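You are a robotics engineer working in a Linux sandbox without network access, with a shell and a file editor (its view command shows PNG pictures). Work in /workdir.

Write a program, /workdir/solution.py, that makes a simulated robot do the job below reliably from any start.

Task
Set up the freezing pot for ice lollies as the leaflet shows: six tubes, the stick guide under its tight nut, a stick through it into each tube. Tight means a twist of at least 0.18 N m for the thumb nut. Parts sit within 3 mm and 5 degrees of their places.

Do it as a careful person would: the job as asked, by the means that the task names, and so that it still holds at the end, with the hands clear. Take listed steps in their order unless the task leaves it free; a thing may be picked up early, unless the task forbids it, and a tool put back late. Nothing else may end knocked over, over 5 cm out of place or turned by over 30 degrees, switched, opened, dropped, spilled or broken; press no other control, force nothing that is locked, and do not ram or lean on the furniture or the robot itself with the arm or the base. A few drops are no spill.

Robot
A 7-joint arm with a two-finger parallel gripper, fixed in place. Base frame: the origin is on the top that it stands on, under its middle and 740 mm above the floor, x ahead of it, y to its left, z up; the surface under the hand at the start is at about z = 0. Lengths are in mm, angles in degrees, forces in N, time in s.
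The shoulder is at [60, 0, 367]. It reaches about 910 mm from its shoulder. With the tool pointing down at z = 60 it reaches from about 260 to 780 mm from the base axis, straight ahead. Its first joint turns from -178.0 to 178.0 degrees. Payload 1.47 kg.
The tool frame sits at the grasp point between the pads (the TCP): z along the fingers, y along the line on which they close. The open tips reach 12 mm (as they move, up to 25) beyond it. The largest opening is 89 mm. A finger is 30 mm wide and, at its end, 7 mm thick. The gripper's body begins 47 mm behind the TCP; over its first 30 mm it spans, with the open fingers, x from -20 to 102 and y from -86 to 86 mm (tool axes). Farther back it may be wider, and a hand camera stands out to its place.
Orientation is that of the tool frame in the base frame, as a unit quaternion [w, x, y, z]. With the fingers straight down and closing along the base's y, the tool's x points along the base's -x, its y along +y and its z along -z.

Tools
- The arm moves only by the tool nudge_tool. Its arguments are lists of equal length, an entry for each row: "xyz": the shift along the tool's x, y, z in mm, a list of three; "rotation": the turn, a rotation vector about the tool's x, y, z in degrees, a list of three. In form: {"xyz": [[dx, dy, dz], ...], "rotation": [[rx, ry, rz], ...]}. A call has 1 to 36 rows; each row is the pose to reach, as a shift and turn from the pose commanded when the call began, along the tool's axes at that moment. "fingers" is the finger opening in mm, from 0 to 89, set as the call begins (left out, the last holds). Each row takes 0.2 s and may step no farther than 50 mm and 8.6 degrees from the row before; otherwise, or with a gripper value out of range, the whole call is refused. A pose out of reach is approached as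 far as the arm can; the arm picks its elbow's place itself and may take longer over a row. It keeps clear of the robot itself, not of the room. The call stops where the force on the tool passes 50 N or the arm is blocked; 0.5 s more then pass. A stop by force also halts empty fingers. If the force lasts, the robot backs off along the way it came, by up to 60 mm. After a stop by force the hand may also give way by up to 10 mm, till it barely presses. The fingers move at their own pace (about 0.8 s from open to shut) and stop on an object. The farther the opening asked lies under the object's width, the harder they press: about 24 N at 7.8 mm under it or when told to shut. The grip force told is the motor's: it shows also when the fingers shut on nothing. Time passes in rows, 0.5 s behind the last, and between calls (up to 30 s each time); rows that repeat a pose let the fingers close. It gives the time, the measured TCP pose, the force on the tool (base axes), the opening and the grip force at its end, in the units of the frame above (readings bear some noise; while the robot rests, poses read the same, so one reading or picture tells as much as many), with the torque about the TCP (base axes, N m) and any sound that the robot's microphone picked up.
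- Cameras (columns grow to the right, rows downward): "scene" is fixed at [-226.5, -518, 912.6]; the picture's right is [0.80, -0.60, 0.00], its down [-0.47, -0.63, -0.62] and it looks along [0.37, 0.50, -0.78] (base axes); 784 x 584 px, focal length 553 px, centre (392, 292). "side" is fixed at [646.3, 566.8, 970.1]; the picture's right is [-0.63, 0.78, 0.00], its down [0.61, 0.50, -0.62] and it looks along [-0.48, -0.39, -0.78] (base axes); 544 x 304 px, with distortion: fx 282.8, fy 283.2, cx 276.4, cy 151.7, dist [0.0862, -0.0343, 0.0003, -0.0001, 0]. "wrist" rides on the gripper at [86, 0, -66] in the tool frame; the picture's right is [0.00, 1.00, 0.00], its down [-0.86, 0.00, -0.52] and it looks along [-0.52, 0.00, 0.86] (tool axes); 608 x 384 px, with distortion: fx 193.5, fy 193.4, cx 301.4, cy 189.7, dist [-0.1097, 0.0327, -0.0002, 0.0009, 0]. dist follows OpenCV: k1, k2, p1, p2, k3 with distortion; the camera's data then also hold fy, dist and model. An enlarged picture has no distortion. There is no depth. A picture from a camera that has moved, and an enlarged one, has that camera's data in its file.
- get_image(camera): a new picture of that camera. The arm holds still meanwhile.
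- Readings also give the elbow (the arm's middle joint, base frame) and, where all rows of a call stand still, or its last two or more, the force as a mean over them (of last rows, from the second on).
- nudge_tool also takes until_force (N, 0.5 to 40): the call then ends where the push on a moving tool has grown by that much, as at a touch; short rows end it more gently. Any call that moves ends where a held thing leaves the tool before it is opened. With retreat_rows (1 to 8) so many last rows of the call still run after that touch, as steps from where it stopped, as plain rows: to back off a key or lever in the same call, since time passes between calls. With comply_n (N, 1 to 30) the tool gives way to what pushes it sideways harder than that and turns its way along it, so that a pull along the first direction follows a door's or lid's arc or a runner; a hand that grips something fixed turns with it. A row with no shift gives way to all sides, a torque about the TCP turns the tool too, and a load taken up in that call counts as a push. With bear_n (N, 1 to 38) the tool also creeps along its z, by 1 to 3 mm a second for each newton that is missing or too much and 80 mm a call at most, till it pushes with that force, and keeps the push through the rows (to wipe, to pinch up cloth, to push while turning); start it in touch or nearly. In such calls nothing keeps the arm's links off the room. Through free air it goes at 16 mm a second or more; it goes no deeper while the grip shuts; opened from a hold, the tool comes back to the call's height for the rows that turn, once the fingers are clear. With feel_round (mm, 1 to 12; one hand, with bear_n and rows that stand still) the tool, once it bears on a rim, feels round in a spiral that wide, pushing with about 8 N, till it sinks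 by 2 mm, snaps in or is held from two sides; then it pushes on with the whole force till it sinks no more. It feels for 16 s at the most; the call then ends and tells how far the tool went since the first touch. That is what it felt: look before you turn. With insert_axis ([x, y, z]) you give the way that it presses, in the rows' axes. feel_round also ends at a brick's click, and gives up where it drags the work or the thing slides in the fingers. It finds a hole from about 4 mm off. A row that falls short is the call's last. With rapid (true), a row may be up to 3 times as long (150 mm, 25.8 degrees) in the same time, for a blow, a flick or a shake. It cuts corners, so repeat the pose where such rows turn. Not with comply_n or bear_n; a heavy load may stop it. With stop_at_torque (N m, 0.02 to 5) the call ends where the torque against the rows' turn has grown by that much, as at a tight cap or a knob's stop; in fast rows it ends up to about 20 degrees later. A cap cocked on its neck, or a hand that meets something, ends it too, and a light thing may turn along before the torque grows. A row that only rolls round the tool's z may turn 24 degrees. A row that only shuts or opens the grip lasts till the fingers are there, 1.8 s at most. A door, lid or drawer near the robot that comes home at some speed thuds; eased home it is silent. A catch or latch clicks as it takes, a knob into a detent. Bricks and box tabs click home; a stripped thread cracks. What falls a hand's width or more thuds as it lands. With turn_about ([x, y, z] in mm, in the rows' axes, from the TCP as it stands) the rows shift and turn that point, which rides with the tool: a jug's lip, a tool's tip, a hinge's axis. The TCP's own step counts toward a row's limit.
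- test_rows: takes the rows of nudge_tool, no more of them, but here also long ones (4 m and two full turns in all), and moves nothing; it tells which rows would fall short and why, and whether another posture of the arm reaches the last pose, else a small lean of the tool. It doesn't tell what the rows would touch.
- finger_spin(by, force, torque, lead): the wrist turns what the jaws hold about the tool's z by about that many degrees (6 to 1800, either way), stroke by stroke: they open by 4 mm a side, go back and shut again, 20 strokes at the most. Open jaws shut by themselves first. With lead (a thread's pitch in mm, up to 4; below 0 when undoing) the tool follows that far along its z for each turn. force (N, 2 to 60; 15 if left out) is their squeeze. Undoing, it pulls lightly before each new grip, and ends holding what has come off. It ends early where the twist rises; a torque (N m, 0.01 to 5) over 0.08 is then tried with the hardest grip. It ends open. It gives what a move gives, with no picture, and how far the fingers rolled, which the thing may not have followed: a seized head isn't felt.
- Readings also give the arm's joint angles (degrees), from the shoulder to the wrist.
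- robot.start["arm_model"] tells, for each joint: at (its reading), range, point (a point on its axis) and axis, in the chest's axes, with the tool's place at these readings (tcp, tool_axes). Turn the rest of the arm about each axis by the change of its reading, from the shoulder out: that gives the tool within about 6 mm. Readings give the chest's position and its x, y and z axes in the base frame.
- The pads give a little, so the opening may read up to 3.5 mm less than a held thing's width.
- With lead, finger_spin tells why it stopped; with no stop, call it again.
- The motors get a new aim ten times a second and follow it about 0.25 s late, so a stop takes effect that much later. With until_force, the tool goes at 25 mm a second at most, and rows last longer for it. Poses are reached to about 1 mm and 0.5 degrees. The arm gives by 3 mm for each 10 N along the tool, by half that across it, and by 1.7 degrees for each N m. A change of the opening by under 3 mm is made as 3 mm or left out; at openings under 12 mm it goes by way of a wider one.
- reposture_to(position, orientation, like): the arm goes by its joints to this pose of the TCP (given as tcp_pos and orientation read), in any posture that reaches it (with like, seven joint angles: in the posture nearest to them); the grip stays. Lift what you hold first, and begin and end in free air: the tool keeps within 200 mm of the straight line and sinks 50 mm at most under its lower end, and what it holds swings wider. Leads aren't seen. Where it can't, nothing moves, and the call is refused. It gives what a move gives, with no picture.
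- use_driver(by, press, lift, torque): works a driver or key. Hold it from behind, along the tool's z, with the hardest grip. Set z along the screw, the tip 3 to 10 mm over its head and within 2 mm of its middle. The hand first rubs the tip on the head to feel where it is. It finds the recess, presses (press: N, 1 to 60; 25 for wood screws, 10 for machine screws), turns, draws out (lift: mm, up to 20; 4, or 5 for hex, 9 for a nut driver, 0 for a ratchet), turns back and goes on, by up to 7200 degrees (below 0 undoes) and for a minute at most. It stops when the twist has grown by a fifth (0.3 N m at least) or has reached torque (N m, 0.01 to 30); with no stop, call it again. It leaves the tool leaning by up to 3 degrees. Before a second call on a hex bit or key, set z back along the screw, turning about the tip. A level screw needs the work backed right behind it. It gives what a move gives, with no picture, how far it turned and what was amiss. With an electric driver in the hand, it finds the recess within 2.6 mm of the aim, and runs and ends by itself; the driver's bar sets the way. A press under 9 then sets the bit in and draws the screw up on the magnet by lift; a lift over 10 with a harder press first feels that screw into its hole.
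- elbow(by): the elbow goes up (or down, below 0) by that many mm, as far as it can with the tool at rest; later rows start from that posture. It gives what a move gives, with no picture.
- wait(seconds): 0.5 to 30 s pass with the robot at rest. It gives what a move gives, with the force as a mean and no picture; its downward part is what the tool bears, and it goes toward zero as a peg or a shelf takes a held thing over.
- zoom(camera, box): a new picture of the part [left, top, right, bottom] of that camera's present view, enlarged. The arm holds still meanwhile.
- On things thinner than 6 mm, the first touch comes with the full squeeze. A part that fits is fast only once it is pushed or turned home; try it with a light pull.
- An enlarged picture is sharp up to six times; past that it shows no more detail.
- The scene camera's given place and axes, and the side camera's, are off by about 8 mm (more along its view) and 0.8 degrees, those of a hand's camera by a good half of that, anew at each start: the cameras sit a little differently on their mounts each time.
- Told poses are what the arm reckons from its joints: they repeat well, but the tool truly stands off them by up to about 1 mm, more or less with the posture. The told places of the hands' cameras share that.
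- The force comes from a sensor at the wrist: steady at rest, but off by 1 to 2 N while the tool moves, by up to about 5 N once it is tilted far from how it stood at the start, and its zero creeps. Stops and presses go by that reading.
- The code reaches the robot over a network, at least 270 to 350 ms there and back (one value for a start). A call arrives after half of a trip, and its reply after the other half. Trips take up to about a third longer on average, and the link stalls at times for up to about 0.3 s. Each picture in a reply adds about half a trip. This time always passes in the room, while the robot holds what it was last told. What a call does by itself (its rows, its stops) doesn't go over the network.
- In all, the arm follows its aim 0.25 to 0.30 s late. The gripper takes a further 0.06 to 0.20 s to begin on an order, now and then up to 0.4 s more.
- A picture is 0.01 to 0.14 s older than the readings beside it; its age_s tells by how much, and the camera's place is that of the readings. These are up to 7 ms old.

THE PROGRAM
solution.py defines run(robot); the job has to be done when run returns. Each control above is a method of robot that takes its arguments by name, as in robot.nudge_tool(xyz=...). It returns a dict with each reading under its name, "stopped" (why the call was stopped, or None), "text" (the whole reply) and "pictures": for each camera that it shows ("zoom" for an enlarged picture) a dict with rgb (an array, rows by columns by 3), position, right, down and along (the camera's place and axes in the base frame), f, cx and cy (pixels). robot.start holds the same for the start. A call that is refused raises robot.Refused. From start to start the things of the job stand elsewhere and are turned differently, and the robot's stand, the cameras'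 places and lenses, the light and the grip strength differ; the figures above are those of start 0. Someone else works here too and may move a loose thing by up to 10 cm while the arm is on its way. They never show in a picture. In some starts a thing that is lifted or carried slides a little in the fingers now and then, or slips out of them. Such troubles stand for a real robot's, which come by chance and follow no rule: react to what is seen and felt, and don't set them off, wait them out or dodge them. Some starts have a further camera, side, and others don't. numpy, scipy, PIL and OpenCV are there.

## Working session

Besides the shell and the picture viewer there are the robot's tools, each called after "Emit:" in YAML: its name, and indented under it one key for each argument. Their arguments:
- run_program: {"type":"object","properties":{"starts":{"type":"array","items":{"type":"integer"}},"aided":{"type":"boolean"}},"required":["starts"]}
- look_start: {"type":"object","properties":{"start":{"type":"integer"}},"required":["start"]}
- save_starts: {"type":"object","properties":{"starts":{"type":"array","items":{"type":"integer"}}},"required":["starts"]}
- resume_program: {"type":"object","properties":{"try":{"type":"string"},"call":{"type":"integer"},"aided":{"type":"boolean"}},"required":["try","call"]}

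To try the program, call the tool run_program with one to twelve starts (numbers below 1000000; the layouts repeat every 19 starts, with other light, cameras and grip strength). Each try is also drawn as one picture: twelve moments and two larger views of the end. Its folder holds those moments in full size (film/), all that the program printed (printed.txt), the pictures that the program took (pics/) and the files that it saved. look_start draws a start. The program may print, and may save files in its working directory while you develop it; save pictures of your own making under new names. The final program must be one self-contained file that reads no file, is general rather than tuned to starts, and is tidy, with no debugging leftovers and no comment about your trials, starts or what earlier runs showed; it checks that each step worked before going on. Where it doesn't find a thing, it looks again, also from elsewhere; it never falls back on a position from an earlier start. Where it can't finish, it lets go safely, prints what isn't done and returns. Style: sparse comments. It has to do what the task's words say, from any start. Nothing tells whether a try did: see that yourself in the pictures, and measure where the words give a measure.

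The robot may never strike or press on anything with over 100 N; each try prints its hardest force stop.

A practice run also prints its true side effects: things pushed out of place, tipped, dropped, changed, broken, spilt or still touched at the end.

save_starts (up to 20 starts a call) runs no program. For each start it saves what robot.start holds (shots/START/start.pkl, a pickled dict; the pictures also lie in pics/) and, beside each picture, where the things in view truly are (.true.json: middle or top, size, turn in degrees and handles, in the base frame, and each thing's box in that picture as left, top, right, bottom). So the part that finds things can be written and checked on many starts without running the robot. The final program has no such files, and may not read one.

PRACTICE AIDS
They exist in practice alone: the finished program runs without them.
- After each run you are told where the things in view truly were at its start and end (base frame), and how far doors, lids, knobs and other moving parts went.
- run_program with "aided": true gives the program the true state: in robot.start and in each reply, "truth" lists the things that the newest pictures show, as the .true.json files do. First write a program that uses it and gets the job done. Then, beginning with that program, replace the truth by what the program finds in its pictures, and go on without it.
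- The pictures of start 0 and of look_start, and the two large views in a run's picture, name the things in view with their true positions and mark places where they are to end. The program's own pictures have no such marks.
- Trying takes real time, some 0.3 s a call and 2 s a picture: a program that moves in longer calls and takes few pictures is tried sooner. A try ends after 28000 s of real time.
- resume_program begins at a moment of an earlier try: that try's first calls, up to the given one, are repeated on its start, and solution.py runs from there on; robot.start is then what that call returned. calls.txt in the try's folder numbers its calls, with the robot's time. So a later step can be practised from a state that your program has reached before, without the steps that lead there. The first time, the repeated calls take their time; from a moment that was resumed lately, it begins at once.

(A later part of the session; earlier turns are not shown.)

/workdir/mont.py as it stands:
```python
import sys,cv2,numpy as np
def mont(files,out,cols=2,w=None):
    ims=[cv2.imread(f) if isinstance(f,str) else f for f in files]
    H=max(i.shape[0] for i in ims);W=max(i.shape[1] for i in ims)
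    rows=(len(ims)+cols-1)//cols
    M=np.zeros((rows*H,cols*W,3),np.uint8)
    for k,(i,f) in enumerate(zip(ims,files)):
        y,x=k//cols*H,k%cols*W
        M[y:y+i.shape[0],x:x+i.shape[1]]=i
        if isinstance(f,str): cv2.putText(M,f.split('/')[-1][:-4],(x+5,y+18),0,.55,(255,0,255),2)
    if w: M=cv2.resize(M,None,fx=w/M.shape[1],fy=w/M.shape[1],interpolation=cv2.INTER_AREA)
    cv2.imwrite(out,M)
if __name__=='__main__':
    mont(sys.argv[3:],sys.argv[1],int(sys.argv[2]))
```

```bash
cd /workdir; head -30 runs/006_start3/printed.txt | cut -c1-200; python3 - <<'E'
import pickle
for r,z in pickle.load(open('runs/006_start3/grip.pkl','rb')): print(r['text'].replace('\n',' | ')[:420])
E
```

```text
go [450. 350. 300.] -> [450.1, 349.5, 300.3] [0.002, -0.383, 0.924, 0.0] [-0.1, 0.2, -0.3] 88.9 None []
go [450. 350. 300.] -> [450.5, 348.9, 301.0] [0.001, -0.661, 0.75, 0.0] [0.1, 0.1, 0.2] 88.9 None []
-96.4599565289491 41.55535079702643
go [450. 350. 150.] -> [449.5, 350.2, 150.6] [0.297, -0.511, 0.783, 0.194] [0.1, -0.5, -0.5] 88.9 None []
go [450. 350. 150.] -> [449.9, 350.2, 150.2] [0.297, -0.511, 0.783, 0.194] [-0.2, -0.3, -0.2] 88.9 None []
go [450. 350. 150.] -> [449.9, 350.2, 150.1] [0.297, -0.511, 0.783, 0.194] [0.0, -0.2, -0.1] 33.5 None []
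go [450. 350. 150.] -> [449.9, 350.2, 150.1] [0.297, -0.511, 0.783, 0.194] [-0.1, -0.3, -0.1] 11.5 None []
go [450. 350. 150.] -> [450.3, 349.6, 150.3] [-0.346, 0.915, -0.191, 0.074] [-0.2, -0.3, -0.2] 11.5 None []
go [450. 350. 150.] -> [450.3, 349.7, 150.3] [-0.346, 0.915, -0.193, 0.074] [-0.1, -0.2, -0.3] 88.6 None []
go [450. 350. 150.] -> [450.3, 349.7, 150.2] [-0.346, 0.915, -0.193, 0.074] [-0.1, -0.2, -0.2] 33.8 None []
go [450. 350. 150.] -> [450.3, 349.7, 150.2] [-0.346, 0.915, -0.193, 0.074] [-0.2, -0.4, -0.2] 11.9 None []
go [450. 350. 150.] -> [449.0, 351.6, 151.0] [-0.305, 0.931, 0.097, 0.175] [-0.4, -0.3, 0.0] 11.9 None []
go [450. 350. 150.] -> [449.5, 351.3, 151.1] [-0.305, 0.931, 0.097, 0.176] [-0.3, -0.3, -0.1] 88.9 None []
go [450. 350. 150.] -> [449.5, 351.3, 151.1] [-0.305, 0.931, 0.097, 0.176] [-0.2, -0.3, -0.2] 34.6 None []
go [450. 350. 150.] -> [449.5, 351.3, 151.1] [-0.305, 0.931, 0.097, 0.176] [-0.2, -0.4, -0.1] 12.2 None []
go [450. 350. 300.] -> [504.7, 294.7, 265.5] [-0.162, 0.934, -0.223, -0.228] [-0.2, -0.1, -0.1] 12.2 None []
go [450. 350. 300.] -> [505.1, 294.4, 265.7] [-0.098, 0.843, -0.458, -0.264] [-0.2, 0.0, -0.1] 12.2 None []
go [400.   0. 300.] -> [194.2, 133.5, 318.8] [-0.099, 0.843, -0.457, -0.264] [0.0, 0.1, 0.0] 12.2 None []
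out 0 260 every row is in reach
out 0 240 every row is in reach
out 0 220 every row is in reach
out 0 200 every row is in reach
out 0 180 every row is in reach
out 0 160 every row is in reach
out 10 260 every row is in reach
out 10 240 every row is in reach
out 10 220 every row is in reach
out 10 200 every row is in reach
out 10 180 every row is in reach
out 10 160 every row is in reach
time_s: 8.2 | tcp_pos: [449.9, 350.2, 150.2] | orientation: [0.297, -0.511, 0.783, 0.194] | contact_force: [-0.2, -0.3, -0.2] | mean force: [-0.1, -0.18, -0.13] | wrist_torque: [0.05, -0.03, 0.0] | opening: 88.9 | gripper_force: 0.0 | joint angles: [-51.5, 100.3, 80.1, 134.5, -119.2, 51.1, -157.2] | elbow: [278.9, -192.1, 305.9] | joints allow a turn about the tool's z of: [340.0, -120.0] | chest position: [-0.1, 0.0
time_s: 11.6 | tcp_pos: [449.9, 350.2, 150.1] | orientation: [0.297, -0.511, 0.783, 0.194] | contact_force: [0.0, -0.2, -0.1] | mean force: [-0.06, -0.17, -0.09] | wrist_torque: [0.03, 0.0, 0.01] | opening: 33.5 | gripper_force: 0.0 | joint angles: [-51.5, 100.3, 80.1, 134.5, -119.2, 51.1, -157.2] | elbow: [278.9, -192.1, 305.9] | joints allow a turn about the tool's z of: [340.0, -120.0] | chest position: [-0.1, 0.0
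time_s: 14.6 | tcp_pos: [449.9, 350.2, 150.1] | orientation: [0.297, -0.511, 0.783, 0.194] | contact_force: [-0.1, -0.3, -0.1] | mean force: [-0.07, -0.15, -0.11] | wrist_torque: [0.05, -0.01, 0.01] | opening: 11.5 | gripper_force: 0.1 | joint angles: [-51.5, 100.3, 80.1, 134.5, -119.2, 51.1, -157.2] | elbow: [278.9, -192.1, 305.9] | joints allow a turn about the tool's z of: [340.0, -120.0] | chest position: [-0.1, 
time_s: 21.2 | tcp_pos: [450.3, 349.7, 150.3] | orientation: [-0.346, 0.915, -0.193, 0.074] | contact_force: [-0.1, -0.2, -0.3] | mean force: [-0.21, -0.23, -0.26] | wrist_torque: [0.05, -0.03, 0.0] | opening: 88.6 | gripper_force: 0.0 | joint angles: [-19.4, 42.1, 49.4, 119.8, -145.9, -1.9, -176.5] | elbow: [282.1, -35.9, 561.9] | joints allow a turn about the tool's z of: [360.0, -30.0] | chest position: [-0.1, 0.0
time_s: 24.3 | tcp_pos: [450.3, 349.7, 150.2] | orientation: [-0.346, 0.915, -0.193, 0.074] | contact_force: [-0.1, -0.2, -0.2] | mean force: [-0.17, -0.23, -0.25] | wrist_torque: [0.05, -0.02, 0.01] | opening: 33.8 | gripper_force: 0.1 | joint angles: [-19.4, 42.1, 49.4, 119.8, -145.9, -1.9, -176.5] | elbow: [282.1, -35.9, 561.9] | joints allow a turn about the tool's z of: [360.0, -30.0] | chest position: [-0.1, 0.
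time_s: 27.3 | tcp_pos: [450.3, 349.7, 150.2] | orientation: [-0.346, 0.915, -0.193, 0.074] | contact_force: [-0.2, -0.4, -0.2] | mean force: [-0.19, -0.24, -0.23] | wrist_torque: [0.06, -0.02, 0.01] | opening: 11.9 | gripper_force: 0.0 | joint angles: [-19.4, 42.1, 49.4, 119.8, -145.9, -1.9, -176.5] | elbow: [282.0, -36.1, 560.9] | joints allow a turn about the tool's z of: [360.0, -30.0] | chest position: [-0.1, 0.
time_s: 32.7 | tcp_pos: [449.5, 351.3, 151.1] | orientation: [-0.305, 0.931, 0.097, 0.176] | contact_force: [-0.3, -0.3, -0.1] | mean force: [-0.18, -0.29, -0.18] | wrist_torque: [0.04, -0.03, -0.01] | opening: 88.9 | gripper_force: 0.0 | joint angles: [-12.9, 38.4, 48.4, 116.7, -174.7, -4.1, -176.4] | elbow: [273.0, -9.1, 574.8] | joints allow a turn about the tool's z of: [360.0, 0.0] | chest position: [-0.1, 0.0, 
time_s: 35.9 | tcp_pos: [449.5, 351.3, 151.1] | orientation: [-0.305, 0.931, 0.097, 0.176] | contact_force: [-0.2, -0.3, -0.2] | mean force: [-0.22, -0.3, -0.14] | wrist_torque: [0.06, -0.03, -0.01] | opening: 34.6 | gripper_force: 0.1 | joint angles: [-12.9, 38.4, 48.4, 116.7, -174.7, -4.1, -176.4] | elbow: [273.0, -9.1, 574.8] | joints allow a turn about the tool's z of: [360.0, 0.0] | chest position: [-0.1, 0.0, 3
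time_s: 38.6 | tcp_pos: [449.5, 351.3, 151.1] | orientation: [-0.305, 0.931, 0.097, 0.176] | contact_force: [-0.2, -0.4, -0.1] | mean force: [-0.19, -0.32, -0.14] | wrist_torque: [0.05, -0.02, 0.0] | opening: 12.2 | gripper_force: 0.1 | joint angles: [-12.9, 38.4, 48.4, 116.7, -174.7, -4.1, -176.4] | elbow: [273.0, -9.1, 574.8] | joints allow a turn about the tool's z of: [360.0, 0.0] | chest position: [-0.1, 0.0, 36
```

```bash
cd /workdir; cat > base.py <<'E'
import numpy as np, cv2, pickle
from scipy.spatial.transform import Rotation as Rot

def pose(yaw, tilt=0):
    return Rot.from_euler('z', yaw, degrees=True).as_matrix() @ np.diag([1., -1., -1.]) @ Rot.from_euler('y', tilt, degrees=True).as_matrix()

def qmat(q):
    return Rot.from_quat([q[1], q[2], q[3], q[0]]).as_matrix()

class Arm:
    def __init__(s, robot):
        s.r = robot
        s.last = robot.start
        s.sync()
    def sync(s):
        s.p = np.array(s.last['tcp_pos'], float)
        s.R = qmat(s.last['orientation'])
    def go(s, p, R=None, step=45, rstep=8, hold=0, **kw):
        p = np.array(p, float); R = s.R if R is None else R
        d = s.R.T @ (p - s.p); rv = Rot.from_matrix(s.R.T @ R).as_rotvec(degrees=True)
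        n = max(1, int(np.ceil(max(np.linalg.norm(d) / step, np.linalg.norm(rv) / rstep))))
        fr = [(i + 1) / n for i in range(n)] + [1] * hold
        s.last = s.r.nudge_tool(xyz=[(d * f).tolist() for f in fr], rotation=[(rv * f).tolist() for f in fr], **kw)
        s.p, s.R = p, R
        L = s.last
        print('go', p.round(1), '->', L['tcp_pos'], Rot.from_matrix(R.T @ qmat(L['orientation'])).as_rotvec(degrees=True).round(1), L['contact_force'], L['opening'], L['gripper_force'], L['stopped'], L['joint angles'], [k for k in L if k not in ('time_s','tcp_pos','orientation','contact_force','wrist_torque','opening','gripper_force','joint angles','elbow','chest position','chest axes','text','stopped','pictures','mean force','truth') and not k.startswith('joints allow')])
        if L['stopped'] or np.linalg.norm(p - L['tcp_pos']) > 5: s.sync()
        return s.last

def proj(c, P):
    d = np.array(P, float) - c['position']
    x, y = d @ c['right'] / (d @ c['along']), d @ c['down'] / (d @ c['along'])
    if 'dist' in c:
        k = c['dist']; r2 = x*x + y*y; g = 1 + k[0]*r2 + k[1]*r2*r2
        x, y = x*g, y*g
    return np.stack([c['cx'] + c['f']*x, c['cy'] + c['f']*y], -1)

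def zoom_at(robot, cam, c, P, w, h):
    u = proj(c, P); H, W = c['rgb'].shape[:2]
    return robot.zoom(camera=cam, box=[max(0,int(u[0]-w/2)), max(0,int(u[1]-h/2)), min(W,int(u[0]+w/2)), min(H,int(u[1]+h/2))])['pictures']['zoom']
E
cat base.py > solution.py; cat >> solution.py <<'E'

def run(robot):
    a = Arm(robot)
    sc = robot.start['pictures']['scene']
    out = []
    p = np.array([400, 0, 330.])
    a.go([450, 300, 330], pose(90))
    a.go(p, pose(0))
    v = p + [0, 0, 60] - sc['position']; az = np.degrees(np.arctan2(v[1], v[0])); el = np.degrees(np.arcsin(-v[2]/np.linalg.norm(v)))
    print(az, el)
    tiltR = Rot.from_rotvec(np.radians(el) * np.array([-np.sin(np.radians(az)), np.cos(np.radians(az)), 0])).as_matrix()
    p = np.array([400, 200, 250.])
    v = p + [0, 0, 60] - sc['position']; az = np.degrees(np.arctan2(v[1], v[0])); el = np.degrees(np.arcsin(-v[2]/np.linalg.norm(v)))
    tiltR = Rot.from_rotvec(np.radians(-el) * np.array([-np.sin(np.radians(az)), np.cos(np.radians(az)), 0])).as_matrix()
    tiltR = Rot.from_rotvec(np.radians(el) * np.array([-np.sin(np.radians(az)), np.cos(np.radians(az)), 0])).as_matrix()
    for yaw in (az + 90, az + 180):
        R = tiltR @ pose(yaw)
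        a.go(p, R)
        for w in (89, 34, 12):
            a.go(p, R, fingers=w, hold=5)
            z = zoom_at(robot, 'scene', sc, p - R[:, 2] * 90, 400, 330)
            out.append((dict(a.last), z))
    pickle.dump(out, open('grip.pkl', 'wb'))
    a.go([400, 0, 300], pose(0), fingers=45)
    def test(p, R):
        d = a.R.T @ (np.array(p) - a.p); rv = Rot.from_matrix(a.R.T @ R).as_rotvec(degrees=True)
        try: return robot.test_rows(xyz=[d.tolist()], rotation=[rv.tolist()])['text']
        except robot.Refused as e: return 'REF ' + str(e)
    for tilt in (0, -10, -20, -30, -45):
        for x in (260, 240, 220, 200, 180, 160):
            print('out', tilt, x, test([x, 0, 26], pose(0, tilt)))
    for tilt in (0, 15, 30, 45):
        for x in (760, 790, 820, 850, 880, 910):
            print('far', tilt, x, test([x, 0, 80], pose(0, tilt)))
    a.go([400, 0, 300], pose(90))
    for x in (280, 260, 240, 220, 200, 180, 160):
        print('side', x, test([x, 0, 26], pose(90, 0)))
    a.go([400, 0, 300], pose(160))
    for tilt in (0, 10, 20, 30, 45):
        for x in (260, 240, 220, 200, 180, 160):
            print('in', tilt, x, test([x, 0, 26], pose(165, tilt)))
    a.go([400, 0, 300], pose(90))
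    a.go([400, -150, 300], pose(30))
    for w in (89, 60, 33, 6):
        a.go([400, -150, 35], pose(30), fingers=w, hold=3)
        r = a.go([400, -150, 0], pose(30), step=2, until_force=3)
        print(r['text'])
        r = robot.wait(seconds=0.5); print(r['tcp_pos'], r['mean force'])
        a.go([400, -150, 40], pose(30))
E
```

```text
(no output)
```

Emit:
run_program:
  starts: [3]

```text
start 3: the program ran to its end; ended at 102 s after 128 calls; force stops 0; side effects: none; picture: runs/007_start3/film.png
truly, at the start (base frame, mm): freezing pot middle [384.0, 139.0, 56.0], turned -4.0 degrees; lolly tube middle [650.0, 86.0, 38.0], turned 12.0 degrees; lolly tube middle [629.0, 15.0, 38.0], turned 67.0 degrees; lolly tube middle [600.0, 429.0, 38.0], turned -120.0 degrees; lolly tube middle [799.0, 188.0, 38.0], turned -125.0 degrees; lolly tube middle [540.0, 59.0, 38.0], turned -155.0 degrees; lolly tube middle [517.0, 394.0, 38.0], turned 32.0 degrees; stick guide middle [233.0, -26.0, 6.0], turned -135.0 degrees; bamboo stick middle [193.0, -299.0, 68.0], turned -112.0 degrees; bamboo stick middle [177.0, -340.0, 68.0], turned -112.0 degrees; bamboo stick middle [235.0, -316.0, 68.0], turned -112.0 degrees; bamboo stick middle [218.0, -357.0, 68.0], turned -112.0 degrees; bamboo stick middle [276.0, -333.0, 68.0], turned -112.0 degrees; bamboo stick middle [260.0, -374.0, 68.0], turned -112.0 degrees; thumb nut middle [513.0, 289.0, 7.0], turned -96.0 degrees; tube block middle [665.0, 269.0, 16.0], turned -135.0 degrees
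truly, at the end (base frame, mm): freezing pot middle [384.0, 139.0, 56.0], turned -4.0 degrees; lolly tube middle [650.0, 86.0, 38.0], turned 12.0 degrees; lolly tube middle [629.0, 15.0, 38.0], turned 67.0 degrees; lolly tube middle [600.0, 429.0, 38.0], turned -120.0 degrees; lolly tube middle [799.0, 188.0, 38.0], turned -125.0 degrees; lolly tube middle [540.0, 59.0, 38.0], turned -155.0 degrees; lolly tube middle [517.0, 394.0, 38.0], turned 32.0 degrees; stick guide middle [233.0, -26.0, 6.0], turned -135.0 degrees; bamboo stick middle [193.0, -299.0, 68.0], turned -112.0 degrees; bamboo stick middle [177.0, -340.0, 68.0], turned -112.0 degrees; bamboo stick middle [235.0, -316.0, 68.0], turned -112.0 degrees; bamboo stick middle [218.0, -357.0, 68.0], turned -112.0 degrees; bamboo stick middle [276.0, -333.0, 68.0], turned -112.0 degrees; bamboo stick middle [260.0, -374.0, 68.0], turned -112.0 degrees; thumb nut middle [513.0, 289.0, 7.0], turned -96.0 degrees; stick block middle [226.0, -336.0, 19.0], turned -112.0 degrees
.1 0.1 0.1] [0.0, 0.1, 0.3] 59.8 0.1 None [-12.2, 24.3, -7.7, 146.7, 20.2, 9.7, -69.1] []
go [ 400. -150.   35.] -> [399.9, -150.0, 34.9] [0.2 0.1 0.1] [0.2, 0.2, 0.3] 32.8 0.0 None [-13.1, 25.5, -6.8, 146.4, 20.6, 8.9, -69.5] []
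go [ 400. -150.    0.] -> [400.4, -149.8, 24.9] [0.2 0.1 0.1] [-0.2, 0.4, 1.3] 32.4 0.0 stopped in row 7: the force on the tool changed by as much as was asked; the commanded pose now lies on the row's line, as far along as the tool got [-14.3, 27.6, -5.4, 145.6, 21.2, 7.4, -70.0] ['stopped in row 7']
time_s: 92.6
tcp_pos: [400.4, -149.8, 24.9]
orientation: [-0.002, 0.966, 0.258, 0.0]
contact_force: [-0.2, 0.4, 1.3]
wrist_torque: [-0.06, 0.0, 0.01]
opening: 32.4
gripper_force: 0.0
joint angles: [-14.3, 27.6, -5.4, 145.6, 21.2, 7.4, -70.0]
elbow: [235.1, -49.9, 601.8]
joints allow a turn about the tool's z of: [280.0, -170.0]
chest position: [-0.1, 0.0, 367.1]
chest axes: [[1.0, 0.0, 0.0], [0.0, 1.0, 0.0], [0.0, 0.0, 1.0]]
stopped in row 7: the force on the tool changed by as much as was asked; the commanded pose now lies on the row's line, as far along as the tool got
[400.3, -149.7, 24.9] [0.03, 0.3, 0.74]
go [ 400. -150.   40.] -> [399.2, -150.3, 39.4] [-0.2 -0.2  0.1] [0.0, 0.2, 0.1] 32.8 0.1 None [-11.6, 24.5, -8.2, 146.9, 19.7, 9.3, -68.4] []
go [ 400. -150.   35.] -> [399.6, -150.4, 35.4] [-0.2 -0.2  0.1] [0.0, 0.3, 0.2] 5.0 0.1 None [-12.2, 25.4, -7.5, 146.5, 20.0, 8.7, -68.7] []
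go [ 400. -150.    0.] -> [399.3, -150.4, 25.1] [-0.2 -0.2  0.1] [0.0, 0.4, 0.2] 5.0 0.0 stopped in row 7: the force on the tool changed by as much as was asked; the commanded pose now lies on the row's line, as far along as the tool got [-13.8, 27.6, -5.8, 145.9, 20.7, 7.0, -69.4] ['stopped in row 7']
time_s: 99.0
tcp_pos: [399.3, -150.4, 25.1]
orientation: [0.002, 0.966, 0.258, -0.001]
contact_force: [0.0, 0.4, 0.2]
wrist_torque: [-0.07, 0.0, 0.01]
opening: 5.0
gripper_force: 0.0
joint angles: [-13.8, 27.6, -5.8, 145.9, 20.7, 7.0, -69.4]
elbow: [235.1, -49.1, 602.9]
joints allow a turn about the tool's z of: [280.0, -170.0]
chest position: [-0.1, 0.0, 367.1]
chest axes: [[1.0, 0.0, 0.0], [0.0, 1.0, 0.0], [0.0, 0.0, 1.0]]
stopped in row 7: the force on the tool changed by as much as was asked; the commanded pose now lies on the row's line, as far along as the tool got
[399.1, -150.4, 25.0] [0.14, 0.29, 0.5]
go [ 400. -150.   40.] -> [400.0, -149.8, 39.6] [ 0.1  0.3 -0. ] [0.0, 0.3, 0.1] 5.0 0.0 None [-12.8, 24.5, -7.2, 146.8, 19.9, 9.3, -69.0] []
```

```bash
cd /workdir; cat $(ls -d runs/* | tail -1)/printed.txt | grep -v -e chest -e elbow: | cut -c1-230
```

```text
go [450. 300. 330.] -> [450.3, 299.8, 330.1] [-0.2  0.  -0. ] [-0.1, 0.0, -0.3] 88.9 0.1 None [30.1, 4.2, 7.7, 111.6, -0.7, 64.2, -51.9] []
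go [400.   0. 330.] -> [399.4, -0.5, 330.1] [0.1 0.2 0. ] [0.1, 0.1, 0.0] 88.9 0.1 None [5.7, -25.9, -5.2, 141.2, -2.4, 64.4, 2.0] []
-97.10258442427464 19.264344027088363
go [400. 200. 250.] -> [399.7, 200.5, 250.4] [-0.   0.  -0.1] [-0.3, -0.2, 0.0] 88.9 0.1 None [25.4, -15.3, -3.5, 151.8, 43.3, 35.7, -3.2] []
go [400. 200. 250.] -> [400.2, 200.3, 249.9] [ 0.1 -0.  -0.1] [0.0, -0.3, 0.0] 88.9 0.0 None [25.4, -15.2, -3.6, 151.8, 43.6, 35.7, -3.5] []
go [400. 200. 250.] -> [400.2, 200.3, 249.9] [ 0.1 -0.  -0.1] [0.0, -0.2, -0.1] 33.5 0.1 None [25.4, -15.2, -3.6, 151.8, 43.6, 35.7, -3.5] []
go [400. 200. 250.] -> [400.2, 200.3, 249.9] [ 0.1 -0.  -0.1] [-0.1, -0.2, 0.1] 11.5 0.0 None [25.4, -15.2, -3.6, 151.8, 43.6, 35.7, -3.5] []
go [400. 200. 250.] -> [399.8, 200.3, 250.4] [-0.1 -0.2 -0.1] [-0.5, -0.3, 0.2] 11.5 0.0 None [38.2, -16.1, -16.2, 152.4, 38.4, 33.4, -89.7] []
go [400. 200. 250.] -> [399.8, 200.3, 250.5] [-0.1 -0.1 -0.1] [-0.4, -0.2, 0.0] 88.6 0.0 None [38.1, -16.2, -16.1, 152.5, 38.5, 33.4, -89.6] []
go [400. 200. 250.] -> [399.7, 200.3, 250.4] [-0.1 -0.1 -0.1] [-0.4, -0.1, 0.1] 33.8 0.0 None [38.2, -16.2, -16.1, 152.5, 38.5, 33.4, -89.6] []
go [400. 200. 250.] -> [399.7, 200.3, 250.3] [-0.1 -0.1  0. ] [-0.4, -0.3, 0.1] 11.9 0.0 None [38.2, -16.2, -16.1, 152.5, 38.5, 33.3, -89.7] []
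go [400.   0. 300.] -> [399.9, -0.8, 300.6] [0. 0. 0.] [-0.1, 0.0, 0.2] 44.6 0.0 None [-2.6, -23.8, 2.3, 144.6, 1.1, 59.2, -1.1] []
out 0 260 every row is in reach
out 0 240 every row is in reach
out 0 220 every row is in reach
out 0 200 every row is in reach
out 0 180 would fall short: row 1 (row 1: the arm would meet the robot's body; short by 32.0 mm and 0.0 degrees; no clear posture reaches the last pose from here; it does with the tool turned by [0.0, 15.0, 0.0] degrees about the 
out 0 160 would fall short: row 1 (row 1: the arm would meet the robot's body; short by 125.0 mm and 0.0 degrees; no clear posture reaches the last pose from here; it does with the tool turned by [0.0, 30.0, 0.0] degrees about the
out -10 260 every row is in reach
out -10 240 every row is in reach
out -10 220 every row is in reach
out -10 200 every row is in reach
out -10 180 would fall short: row 1 (row 1: the arm would meet the robot's body; short by 7.0 mm and 0.0 degrees; no clear posture reaches the last pose from here; it does with the tool turned by [-10.0, 11.0, 2.0] degrees about t
out -10 160 would fall short: row 1 (row 1: the arm would meet the robot's body; short by 40.0 mm and 1.0 degrees; no clear posture reaches the last pose from here; it does with the tool turned by [0.0, 15.0, 0.0] degrees about th
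out -20 260 every row is in reach
out -20 240 every row is in reach
out -20 220 every row is in reach
out -20 200 every row is in reach
out -20 180 every row is in reach
out -20 160 would fall short: row 1 (row 1: the arm would meet the robot's body; short by 16.0 mm and 1.0 degrees; no clear posture reaches the last pose from here; it does with the tool turned by [-10.0, 11.0, 4.0] degrees about 
out -30 260 every row is in reach
out -30 240 every row is in reach
out -30 220 every row is in reach
out -30 200 every row is in reach
out -30 180 every row is in reach
out -30 160 every row is in reach
out -45 260 every row is in reach
out -45 240 every row is in reach
out -45 220 every row is in reach
out -45 200 every row is in reach
out -45 180 every row is in reach
out -45 160 every row is in reach
far 0 760 every row is in reach
far 0 790 would fall short: row 1 (row 1: the arm is stretched; short by 7.0 mm and 0.0 degrees; no clear posture reaches the last pose from here; it does with the tool turned by [0.0, -15.0, 0.0] degrees about the base axes)
far 0 820 would fall short: row 1 (row 1: the arm is stretched; short by 40.0 mm and 0.0 degrees; no clear posture reaches the last pose from here; it does with the tool turned by [0.0, -30.0, 0.0] degrees about the base axes)
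far 0 850 would fall short: row 1 (row 1: the arm is stretched; short by 72.0 mm and 0.0 degrees; no clear posture reaches the last pose from here)
far 0 880 would fall short: row 1 (row 1: the arm is stretched; short by 104.0 mm and 0.0 degrees; no clear posture reaches the last pose from here)
far 0 910 would fall short: row 1 (row 1: the arm is stretched; short by 136.0 mm and 0.0 degrees; no clear posture reaches the last pose from here)
far 15 760 every row is in reach
far 15 790 every row is in reach
far 15 820 every row is in reach
far 15 850 would fall short: row 1 (row 1: the arm is stretched; short by 9.0 mm and 0.0 degrees; no clear posture reaches the last pose from here; it does with the tool turned by [0.0, -30.0, 0.0] degrees about the base axes)
far 15 880 would fall short: row 1 (row 1: the arm is stretched; short by 44.0 mm and 1.0 degrees; no clear posture reaches the last pose from here)
far 15 910 would fall short: row 1 (row 1: the arm is stretched; short by 79.0 mm and 2.0 degrees; no clear posture reaches the last pose from here)
far 30 760 every row is in reach
far 30 790 every row is in reach
far 30 820 every row is in reach
far 30 850 every row is in reach
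far 30 880 every row is in reach
far 30 910 would fall short: row 1 (row 1: the arm is stretched; short by 25.0 mm and 1.0 degrees; no clear posture reaches the last pose from here)
far 45 760 every row is in reach
far 45 790 every row is in reach
far 45 820 every row is in reach
far 45 850 every row is in reach
far 45 880 every row is in reach
far 45 910 every row is in reach
go [400.   0. 300.] -> [399.6, -0.3, 300.0] [-0.2 -0.1  0.2] [-0.1, -0.1, 0.1] 44.6 0.1 None [12.9, -24.4, -12.0, 144.8, -5.8, 59.1, -85.0] []
side 280 every row is in reach
side 260 every row is in reach
side 240 every row is in reach
side 220 every row is in reach
side 200 would fall short: row 1 (row 1: the arm would meet the robot's body; short by 20.0 mm and 0.0 degrees; no clear posture reaches the last pose from here; it does with the tool turned by [0.0, 15.0, 0.0] degrees about the b
side 180 would fall short: row 1 (row 1: the arm would meet the robot's body; short by 58.0 mm and 0.0 degrees; no clear posture reaches the last pose from here; it does with the tool turned by [0.0, 30.0, 0.0] degrees about the b
side 160 would fall short: row 1 (row 1: the arm would meet the robot's body; short by 125.0 mm and 0.0 degrees; no clear posture reaches the last pose from here)
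go [400.   0. 300.] -> [399.3, -0.1, 300.0] [-0.1 -0.1 -0.2] [0.0, 0.3, 0.0] 44.6 0.0 None [25.6, -26.1, -23.7, 144.6, -11.7, 60.0, -150.2] []
in 0 260 every row is in reach
in 0 240 would fall short: row 1 (row 1: the arm would meet the robot's body; short by 21.0 mm and 0.0 degrees; no clear posture reaches the last pose from here; it does with the tool turned by [-14.0, 4.0, 0.0] degrees about the 
in 0 220 would fall short: row 1 (row 1: the arm would meet the robot's body; short by 50.0 mm and 1.0 degrees; no clear posture reaches the last pose from here; it does with the tool turned by [-15.0, 26.0, 0.0] degrees about the
in 0 200 would fall short: row 1 (row 1: the arm would meet the robot's body; short by 82.0 mm and 1.0 degrees; no clear posture reaches the last pose from here; it does with the tool turned by [-15.0, 26.0, 0.0] degrees about the
in 0 180 would fall short: row 1 (row 1: the arm would meet the robot's body; short by 86.0 mm and 2.0 degrees; no clear posture reaches the last pose from here)
in 0 160 would fall short: row 1 (row 1: the arm would meet the robot's body; short by 122.0 mm and 1.0 degrees; no clear posture reaches the last pose from here)
in 10 260 every row is in reach
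in 10 240 every row is in reach
in 10 220 would fall short: row 1 (row 1: joint 7 at its end (1 is at the shoulder); short by 47.0 mm and 2.0 degrees; no clear posture reaches the last pose from here; it does with the tool turned by [-7.0, 13.0, 2.0] degrees abo
in 10 200 would fall short: row 1 (row 1: joint 4 at its end (1 is at the shoulder); short by 50.0 mm and 2.0 degrees; no clear posture reaches the last pose from here; it does with the tool turned by [-15.0, 26.0, 4.0] degrees ab
in 10 180 would fall short: row 1 (row 1: the arm would meet the robot's body; short by 71.0 mm and 2.0 degrees; no clear posture reaches the last pose from here; it does with the tool turned by [-15.0, 26.0, 4.0] degrees about th
in 10 160 would fall short: row 1 (row 1: the arm would meet the robot's body; short by 100.0 mm and 3.0 degrees; no clear posture reaches the last pose from here)
in 20 260 every row is in reach
in 20 240 every row is in reach
in 20 220 every row is in reach
in 20 200 would fall short: row 1 (row 1: the arm would meet the robot's body; short by 26.0 mm and 2.0 degrees; no clear posture reaches the last pose from here; it does with the tool turned by [-7.0, 13.0, 4.0] degrees about the
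in 20 180 would fall short: row 1 (row 1: joint 7 at its end (1 is at the shoulder); short by 52.0 mm and 4.0 degrees; no clear posture reaches the last pose from here; it does with the tool turned by [-14.0, 26.0, 7.0] degrees ab
in 20 160 would fall short: row 1 (row 1: the arm would meet the robot's body; short by 77.0 mm and 5.0 degrees; no clear posture reaches the last pose from here; it does with the tool turned by [8.0, 29.0, 0.0] degrees about the 
in 30 260 every row is in reach
in 30 240 every row is in reach
in 30 220 every row is in reach
in 30 200 every row is in reach
in 30 180 would fall short: row 1 (row 1: the arm would meet the robot's body; short by 29.0 mm and 2.0 degrees; no clear posture reaches the last pose from here; it does with the tool turned by [-6.0, 13.0, 5.0] degrees about the
in 30 160 would fall short: row 1 (row 1: joint 7 at its end (1 is at the shoulder); short by 67.0 mm and 6.0 degrees; no clear posture reaches the last pose from here; it does with the tool turned by [-12.0, 25.0, 11.0] degrees a
in 45 260 every row is in reach
in 45 240 every row is in reach
in 45 220 every row is in reach
in 45 200 every row is in reach
in 45 180 every row is in reach
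in 45 160 would fall short: row 1 (row 1: the arm would meet the robot's body; short by 15.0 mm and 2.0 degrees; no clear posture reaches the last pose from here; it does with the tool turned by [-5.0, 12.0, 8.0] degrees about the
go [400.   0. 300.] -> [399.6, -0.4, 299.8] [-0.1 -0.1  0.3] [0.0, 0.3, 0.2] 44.6 0.1 None [13.0, -24.3, -12.1, 144.7, -5.9, 59.2, -84.8] []
go [ 400. -150.  300.] -> [399.8, -150.4, 300.0] [0.2 0.1 0.3] [0.1, -0.1, 0.4] 44.6 0.0 None [-5.0, -17.9, -17.8, 138.9, -6.1, 58.4, -48.5] []
go [ 400. -150.   35.] -> [399.8, -149.7, 35.2] [ 0.3 -0.1 -0. ] [0.0, 0.2, 0.1] 88.9 0.0 None [-12.1, 25.5, -7.6, 146.2, 21.0, 9.4, -69.7] []
go [ 400. -150.    0.] -> [399.8, -149.9, 12.9] [ 0.3 -0.1 -0. ] [0.0, 0.8, 1.6] 88.9 0.1 stopped in row 14: the force on the tool changed by as much as was asked; the commanded pose now lies on the row's line, as far along as the
time_s: 79.7
tcp_pos: [399.8, -149.9, 12.9]
orientation: [-0.002, 0.966, 0.259, -0.001]
contact_force: [0.0, 0.8, 1.6]
wrist_torque: [-0.07, -0.02, 0.03]
opening: 88.9
gripper_force: 0.1
joint angles: [-15.2, 30.3, -4.2, 144.7, 22.3, 5.7, -71.0]
joints allow a turn about the tool's z of: [280.0, -170.0]
stopped in row 14: the force on the tool changed by as much as was asked; the commanded pose now lies on the row's line, as far along as the tool got
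[399.7, -150.0, 13.0] [0.11, 0.32, 0.92]
go [ 400. -150.   40.] -> [400.1, -150.2, 40.4] [-0.4  0.1 -0. ] [0.1, 0.3, 0.3] 88.9 0.1 None [-11.7, 24.4, -8.0, 146.9, 20.4, 9.1, -69.1] []
go [ 400. -150.   35.] -> [400.2, -150.0, 34.7] [-0.3  0.1 -0. ] [0.1, 0.1, 0.4] 59.8 0.0 None [-12.4, 25.5, -7.1, 146.5, 20.8, 8.3, -69.4] []
go [ 400. -150.    0.] -> [400.3, -150.1, 21.3] [-0.3  0.1 -0. ] [0.0, 0.2, 1.0] 59.8 0.6 stopped in row 9: the force on the tool changed by as much as was asked; the commanded pose now lies on the row's line, as far along as the 
time_s: 86.3
tcp_pos: [400.3, -150.1, 21.3]
orientation: [0.002, 0.966, 0.259, 0.001]
contact_force: [0.0, 0.2, 1.0]
wrist_torque: [-0.02, 0.03, 0.01]
opening: 59.8
gripper_force: 0.6
joint angles: [-14.3, 28.4, -5.1, 145.6, 21.6, 6.3, -70.3]
joints allow a turn about the tool's z of: [280.0, -170.0]
stopped in row 9: the force on the tool changed by as much as was asked; the commanded pose now lies on the row's line, as far along as the tool got
[400.3, -150.0, 21.3] [0.05, 0.28, 0.96]
go [ 400. -150.   40.] -> [399.7, -149.9, 40.4] [0.1 0.1 0.1] [0.0, 0.1, 0.3] 59.8 0.1 None [-12.2, 24.3, -7.7, 146.7, 20.2, 9.7, -69.1] []
go [ 400. -150.   35.] -> [399.9, -150.0, 34.9] [0.2 0.1 0.1] [0.2, 0.2, 0.3] 32.8 0.0 None [-13.1, 25.5, -6.8, 146.4, 20.6, 8.9, -69.5] []
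go [ 400. -150.    0.] -> [400.4, -149.8, 24.9] [0.2 0.1 0.1] [-0.2, 0.4, 1.3] 32.4 0.0 stopped in row 7: the force on the tool changed by as much as was asked; the commanded pose now lies on the row's line, as far along as the to
time_s: 92.6
tcp_pos: [400.4, -149.8, 24.9]
orientation: [-0.002, 0.966, 0.258, 0.0]
contact_force: [-0.2, 0.4, 1.3]
wrist_torque: [-0.06, 0.0, 0.01]
opening: 32.4
gripper_force: 0.0
joint angles: [-14.3, 27.6, -5.4, 145.6, 21.2, 7.4, -70.0]
joints allow a turn about the tool's z of: [280.0, -170.0]
stopped in row 7: the force on the tool changed by as much as was asked; the commanded pose now lies on the row's line, as far along as the tool got
[400.3, -149.7, 24.9] [0.03, 0.3, 0.74]
go [ 400. -150.   40.] -> [399.2, -150.3, 39.4] [-0.2 -0.2  0.1] [0.0, 0.2, 0.1] 32.8 0.1 None [-11.6, 24.5, -8.2, 146.9, 19.7, 9.3, -68.4] []
go [ 400. -150.   35.] -> [399.6, -150.4, 35.4] [-0.2 -0.2  0.1] [0.0, 0.3, 0.2] 5.0 0.1 None [-12.2, 25.4, -7.5, 146.5, 20.0, 8.7, -68.7] []
go [ 400. -150.    0.] -> [399.3, -150.4, 25.1] [-0.2 -0.2  0.1] [0.0, 0.4, 0.2] 5.0 0.0 stopped in row 7: the force on the tool changed by as much as was asked; the commanded pose now lies on the row's line, as far along as the t
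time_s: 99.0
tcp_pos: [399.3, -150.4, 25.1]
orientation: [0.002, 0.966, 0.258, -0.001]
contact_force: [0.0, 0.4, 0.2]
wrist_torque: [-0.07, 0.0, 0.01]
opening: 5.0
gripper_force: 0.0
joint angles: [-13.8, 27.6, -5.8, 145.9, 20.7, 7.0, -69.4]
joints allow a turn about the tool's z of: [280.0, -170.0]
stopped in row 7: the force on the tool changed by as much as was asked; the commanded pose now lies on the row's line, as far along as the tool got
[399.1, -150.4, 25.0] [0.14, 0.29, 0.5]
go [ 400. -150.   40.] -> [400.0, -149.8, 39.6] [ 0.1  0.3 -0. ] [0.0, 0.3, 0.1] 5.0 0.0 None [-12.8, 24.5, -7.2, 146.8, 19.9, 9.3, -69.0] []
```

```bash
cd /workdir; cat > sil.py <<'E'
from base import *
from mont import mont
ims=[]
for i,(r,z) in enumerate(pickle.load(open('runs/007_start3/grip.pkl','rb'))):
    p=np.array(r['tcp_pos']);R=qmat(r['orientation'])
    ax=R[:,0] if i<3 else R[:,1]
    s=2.0
    u,v=np.meshgrid(np.arange(-140,140,1/s),np.arange(-300,50,1/s))
    P=p+u[...,None]*ax+v[...,None]*R[:,2]
    uv=proj(z,P).astype(np.float32)
    im=cv2.remap(z['rgb'][...,::-1],uv[...,0],uv[...,1],cv2.INTER_LINEAR)
    im=(255*(im/255.)**.6).astype(np.uint8)
    for a in range(-140,140,20):
        cv2.line(im,(int((a+140)*s),0),(int((a+140)*s),700),(0,0,255) if a==0 else (255,200,0),1); cv2.putText(im,str(a),(int((a+140)*s),695),0,.35,(0,0,255))
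    for a in range(-300,50,20):
        cv2.line(im,(0,int((a+300)*s)),(560,int((a+300)*s)),(0,0,255) if a==0 else (255,200,0),1); cv2.putText(im,str(a),(0,int((a+300)*s)),0,.35,(0,0,255))
    ims.append(im)
mont(ims,'/tmp/a.png',3)
E
python3 sil.py
```

```text
(no output)
```

View /tmp/a.png

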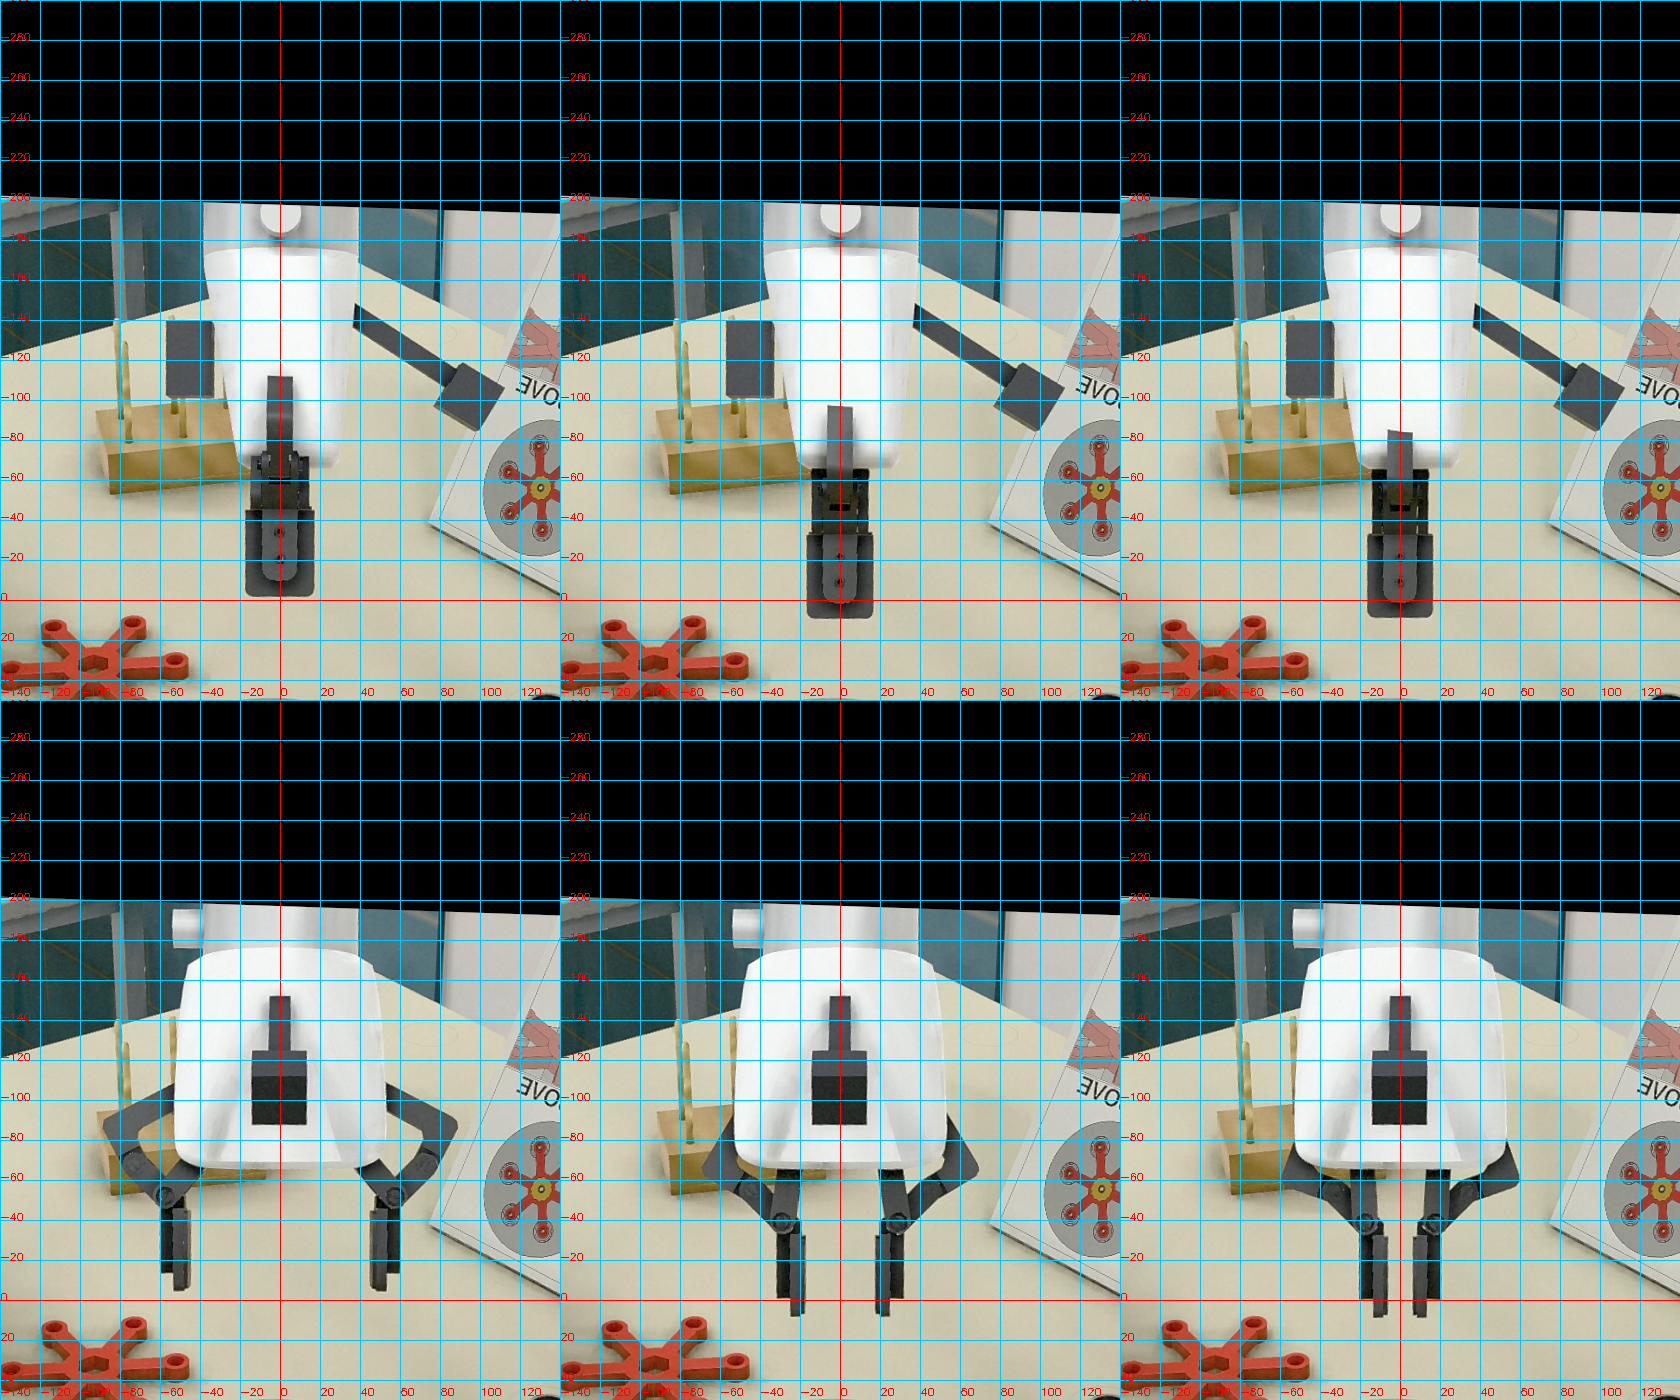

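```bash
cd /workdir; cat > base.py <<'E'
import numpy as np, cv2, pickle, json
from scipy.spatial.transform import Rotation as Rot
AXIS = np.array([60., 0.])
FLIP = np.diag([1., -1., -1.])

def frame(q):
    return Rot.from_euler('z', q[3], degrees=True).as_matrix() @ FLIP @ Rot.from_euler('YX', q[4:6], degrees=True).as_matrix()

def qmat(q):
    return Rot.from_quat([q[1], q[2], q[3], q[0]]).as_matrix()

def wrap(a, period=360):
    return (a + period / 2) % period - period / 2

def polar(p):
    d = np.asarray(p)[:2] - AXIS
    return np.degrees(np.arctan2(d[1], d[0])), np.hypot(*d)

def unit(a):
    return np.array([np.cos(np.radians(a)), np.sin(np.radians(a))])

def P(x, y, z, yaw, tilt=0, roll=0):
    return np.array([x, y, z, yaw, tilt, roll], float)

def PP(az, r, z, dyaw=0, tilt=0):
    return P(*(AXIS + r * unit(az)), z, az + dyaw, tilt)

class Arm:
    def __init__(s, robot):
        s.r = robot
        s.q = P(0, 0, 0, -180 * np.sign(robot.start['joint angles'][6]))
        s.note(robot.start)
    def note(s, L):
        s.last = L
        s.R = qmat(L['orientation'])
        a = Rot.from_matrix(FLIP @ s.R).as_euler('ZYX', degrees=True)
        s.q = P(*L['tcp_pos'], s.q[3] + wrap(-a[0] - s.q[3]), a[1], a[2])
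    def run(s, poses, **kw):
        for i in range(0, len(poses), 36):
            part = poses[i:i + 36]
            L = s.r.nudge_tool(xyz=[(s.R.T @ (q[:3] - s.q[:3])).tolist() for q in part],
                               rotation=[Rot.from_matrix(s.R.T @ frame(q)).as_rotvec(degrees=True).tolist() for q in part], **kw)
            s.q = part[-1].copy(); s.note(L)
            print('go', part[-1].round(1).tolist(), 'err', (s.q - part[-1]).round(1).tolist(), 'F', L['contact_force'], 'T', L['wrist_torque'], 'w', L['opening'], L['gripper_force'], L['stopped'], np.round(L['joint angles']).astype(int).tolist(), [(k, L[k]) for k in L if k not in ('time_s','tcp_pos','orientation','contact_force','wrist_torque','opening','gripper_force','joint angles','elbow','chest position','chest axes','text','stopped','pictures','truth') and not k.startswith(('joints allow', 'stopped'))])
            if L['stopped']: break
        return L
    def line(s, a, b, step=45, arc=False):
        if arc:
            (a0, r0), (a1, r1) = polar(a), polar(b)
            d = np.sqrt((np.radians(a1 - a0) * max(r0, r1)) ** 2 + (r1 - r0) ** 2 + (a[2] - b[2]) ** 2)
        else: d = np.linalg.norm(a[:3] - b[:3])
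        n = max(1, int(np.ceil(max(d / step, np.linalg.norm(a[3:] - b[3:]) / 8))))
        out = [a + (b - a) * (i + 1) / n for i in range(n)]
        if arc:
            for i, q in enumerate(out):
                f = (i + 1) / n; q[:2] = AXIS + (r0 + (r1 - r0) * f) * unit(a0 + (a1 - a0) * f)
        return out
    def go(s, q, step=45, hold=0, arc=False, **kw):
        return s.run(s.line(s.q, q, step, arc) + [q] * hold, **kw)
    def over(s, q, z=330, **kw):
        a = s.q.copy(); a[2] = max(z, a[2]); b = q.copy(); b[2] = max(z, b[2])
        return s.run(s.line(s.q, a) + s.line(a, b, arc=True) + s.line(b, q), **kw)

def proj(c, P):
    d = np.array(P, float) - c['position']
    x, y = d @ c['right'] / (d @ c['along']), d @ c['down'] / (d @ c['along'])
    if 'dist' in c:
        k = c['dist']; r2 = x*x + y*y; g = 1 + k[0]*r2 + k[1]*r2*r2
        x, y = x*g, y*g
    return np.stack([c['cx'] + c['f']*x, c['cy'] + c['f']*y], -1)
E
cat base.py > solution.py; cat >> solution.py <<'E'

def run(robot):
    a = Arm(robot)
    log = []
    T = {}
    def truth(r):
        for t in r.get('truth', []): T[(t['name'], tuple(t['centre']))] = t
    truth(robot.start)
    def shot(tag):
        r = robot.get_image(camera='wrist'); truth(r)
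        log.append(dict(tag=tag, pic=r['pictures']['wrist'], tcp=a.last['tcp_pos'], ori=a.last['orientation'], w=a.last['opening'], truth=r.get('truth')))
        return r['pictures']['wrist']
    def zoom(tag, box):
        box = [max(0, int(box[0])), max(0, int(box[1])), min(608, int(box[2])), min(384, int(box[3]))]
        r = robot.zoom(camera='wrist', box=box); truth(r)
        log.append(dict(tag=tag, pic=r['pictures']['zoom'], tcp=a.last['tcp_pos'], ori=a.last['orientation'], w=a.last['opening'], truth=r.get('truth')))
    def zoom_on(tag, c, pts):
        u = proj(c, pts); zoom(tag, [*(u.min(0) - 3), *(u.max(0) + 3)])
    def ring(p, r, zs):
        return [[*(np.array(p[:2]) + r * unit(t)), z] for t in range(0, 360, 30) for z in zs]
    q = a.q.copy(); q[2] = 380
    a.go(q)
    az = polar(a.q)[0]; sg = 1 if az > 0 else -1
    a.go(PP(az, 430, 380, 90 * np.sign(a.q[3])))
    a.go(PP(az, 430, 380))
    for az in (55 * sg, 0, -55 * sg):
        a.over(PP(az, 500, 340, 0, 30)); shot('outer'); zoom('outer_z', [114, 10, 494, 250])
    for az in (-55 * sg, 0, 55 * sg):
        a.over(PP(az, 340, 340, 0, 10)); shot('inner'); zoom('inner_z', [114, 10, 494, 250])
    def get(n): return [t for t in T.values() if t['name'] == n]
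    pot = get('freezing pot')[0]['centre']; az = polar(pot)[0]
    for dy, z, off in ((-110, 300, 0), (110, 300, 0), (0, 300, 60), (30, 170, 20), (-30, 170, 20)):
        a.over(P(*(np.array(pot[:2]) - off * unit(az + dy)), z, az + dy), z=170 if dy == -30 else 300)
        c = shot('pot'); zoom_on('pot_z', c, ring(pot, 95, [56]))
    for t in get('lolly tube') + get('thumb nut') + get('stick guide') + get('stick block'):
        az, r = polar(t['centre'])
        tilt = 25 if r > 690 else 0
        z = 200 if t['name'] != 'stick block' else 230
        q = PP(az, np.clip(r - 20, 200, 740), z, 0, tilt)
        a.over(q, z=310)
        c = shot(t['name'])
        zoom_on(t['name'] + '_z', c, ring(t['centre'], max(t['size'][:2]) / 2 + (40 if t['tilt'] else 15), [0, 128 if t['name'] == 'stick block' else t['size'][2]]))
    pickle.dump(dict(log=log, truth=list(T.values())), open('data.pkl', 'wb'))
E
```

```text
(no output)
```

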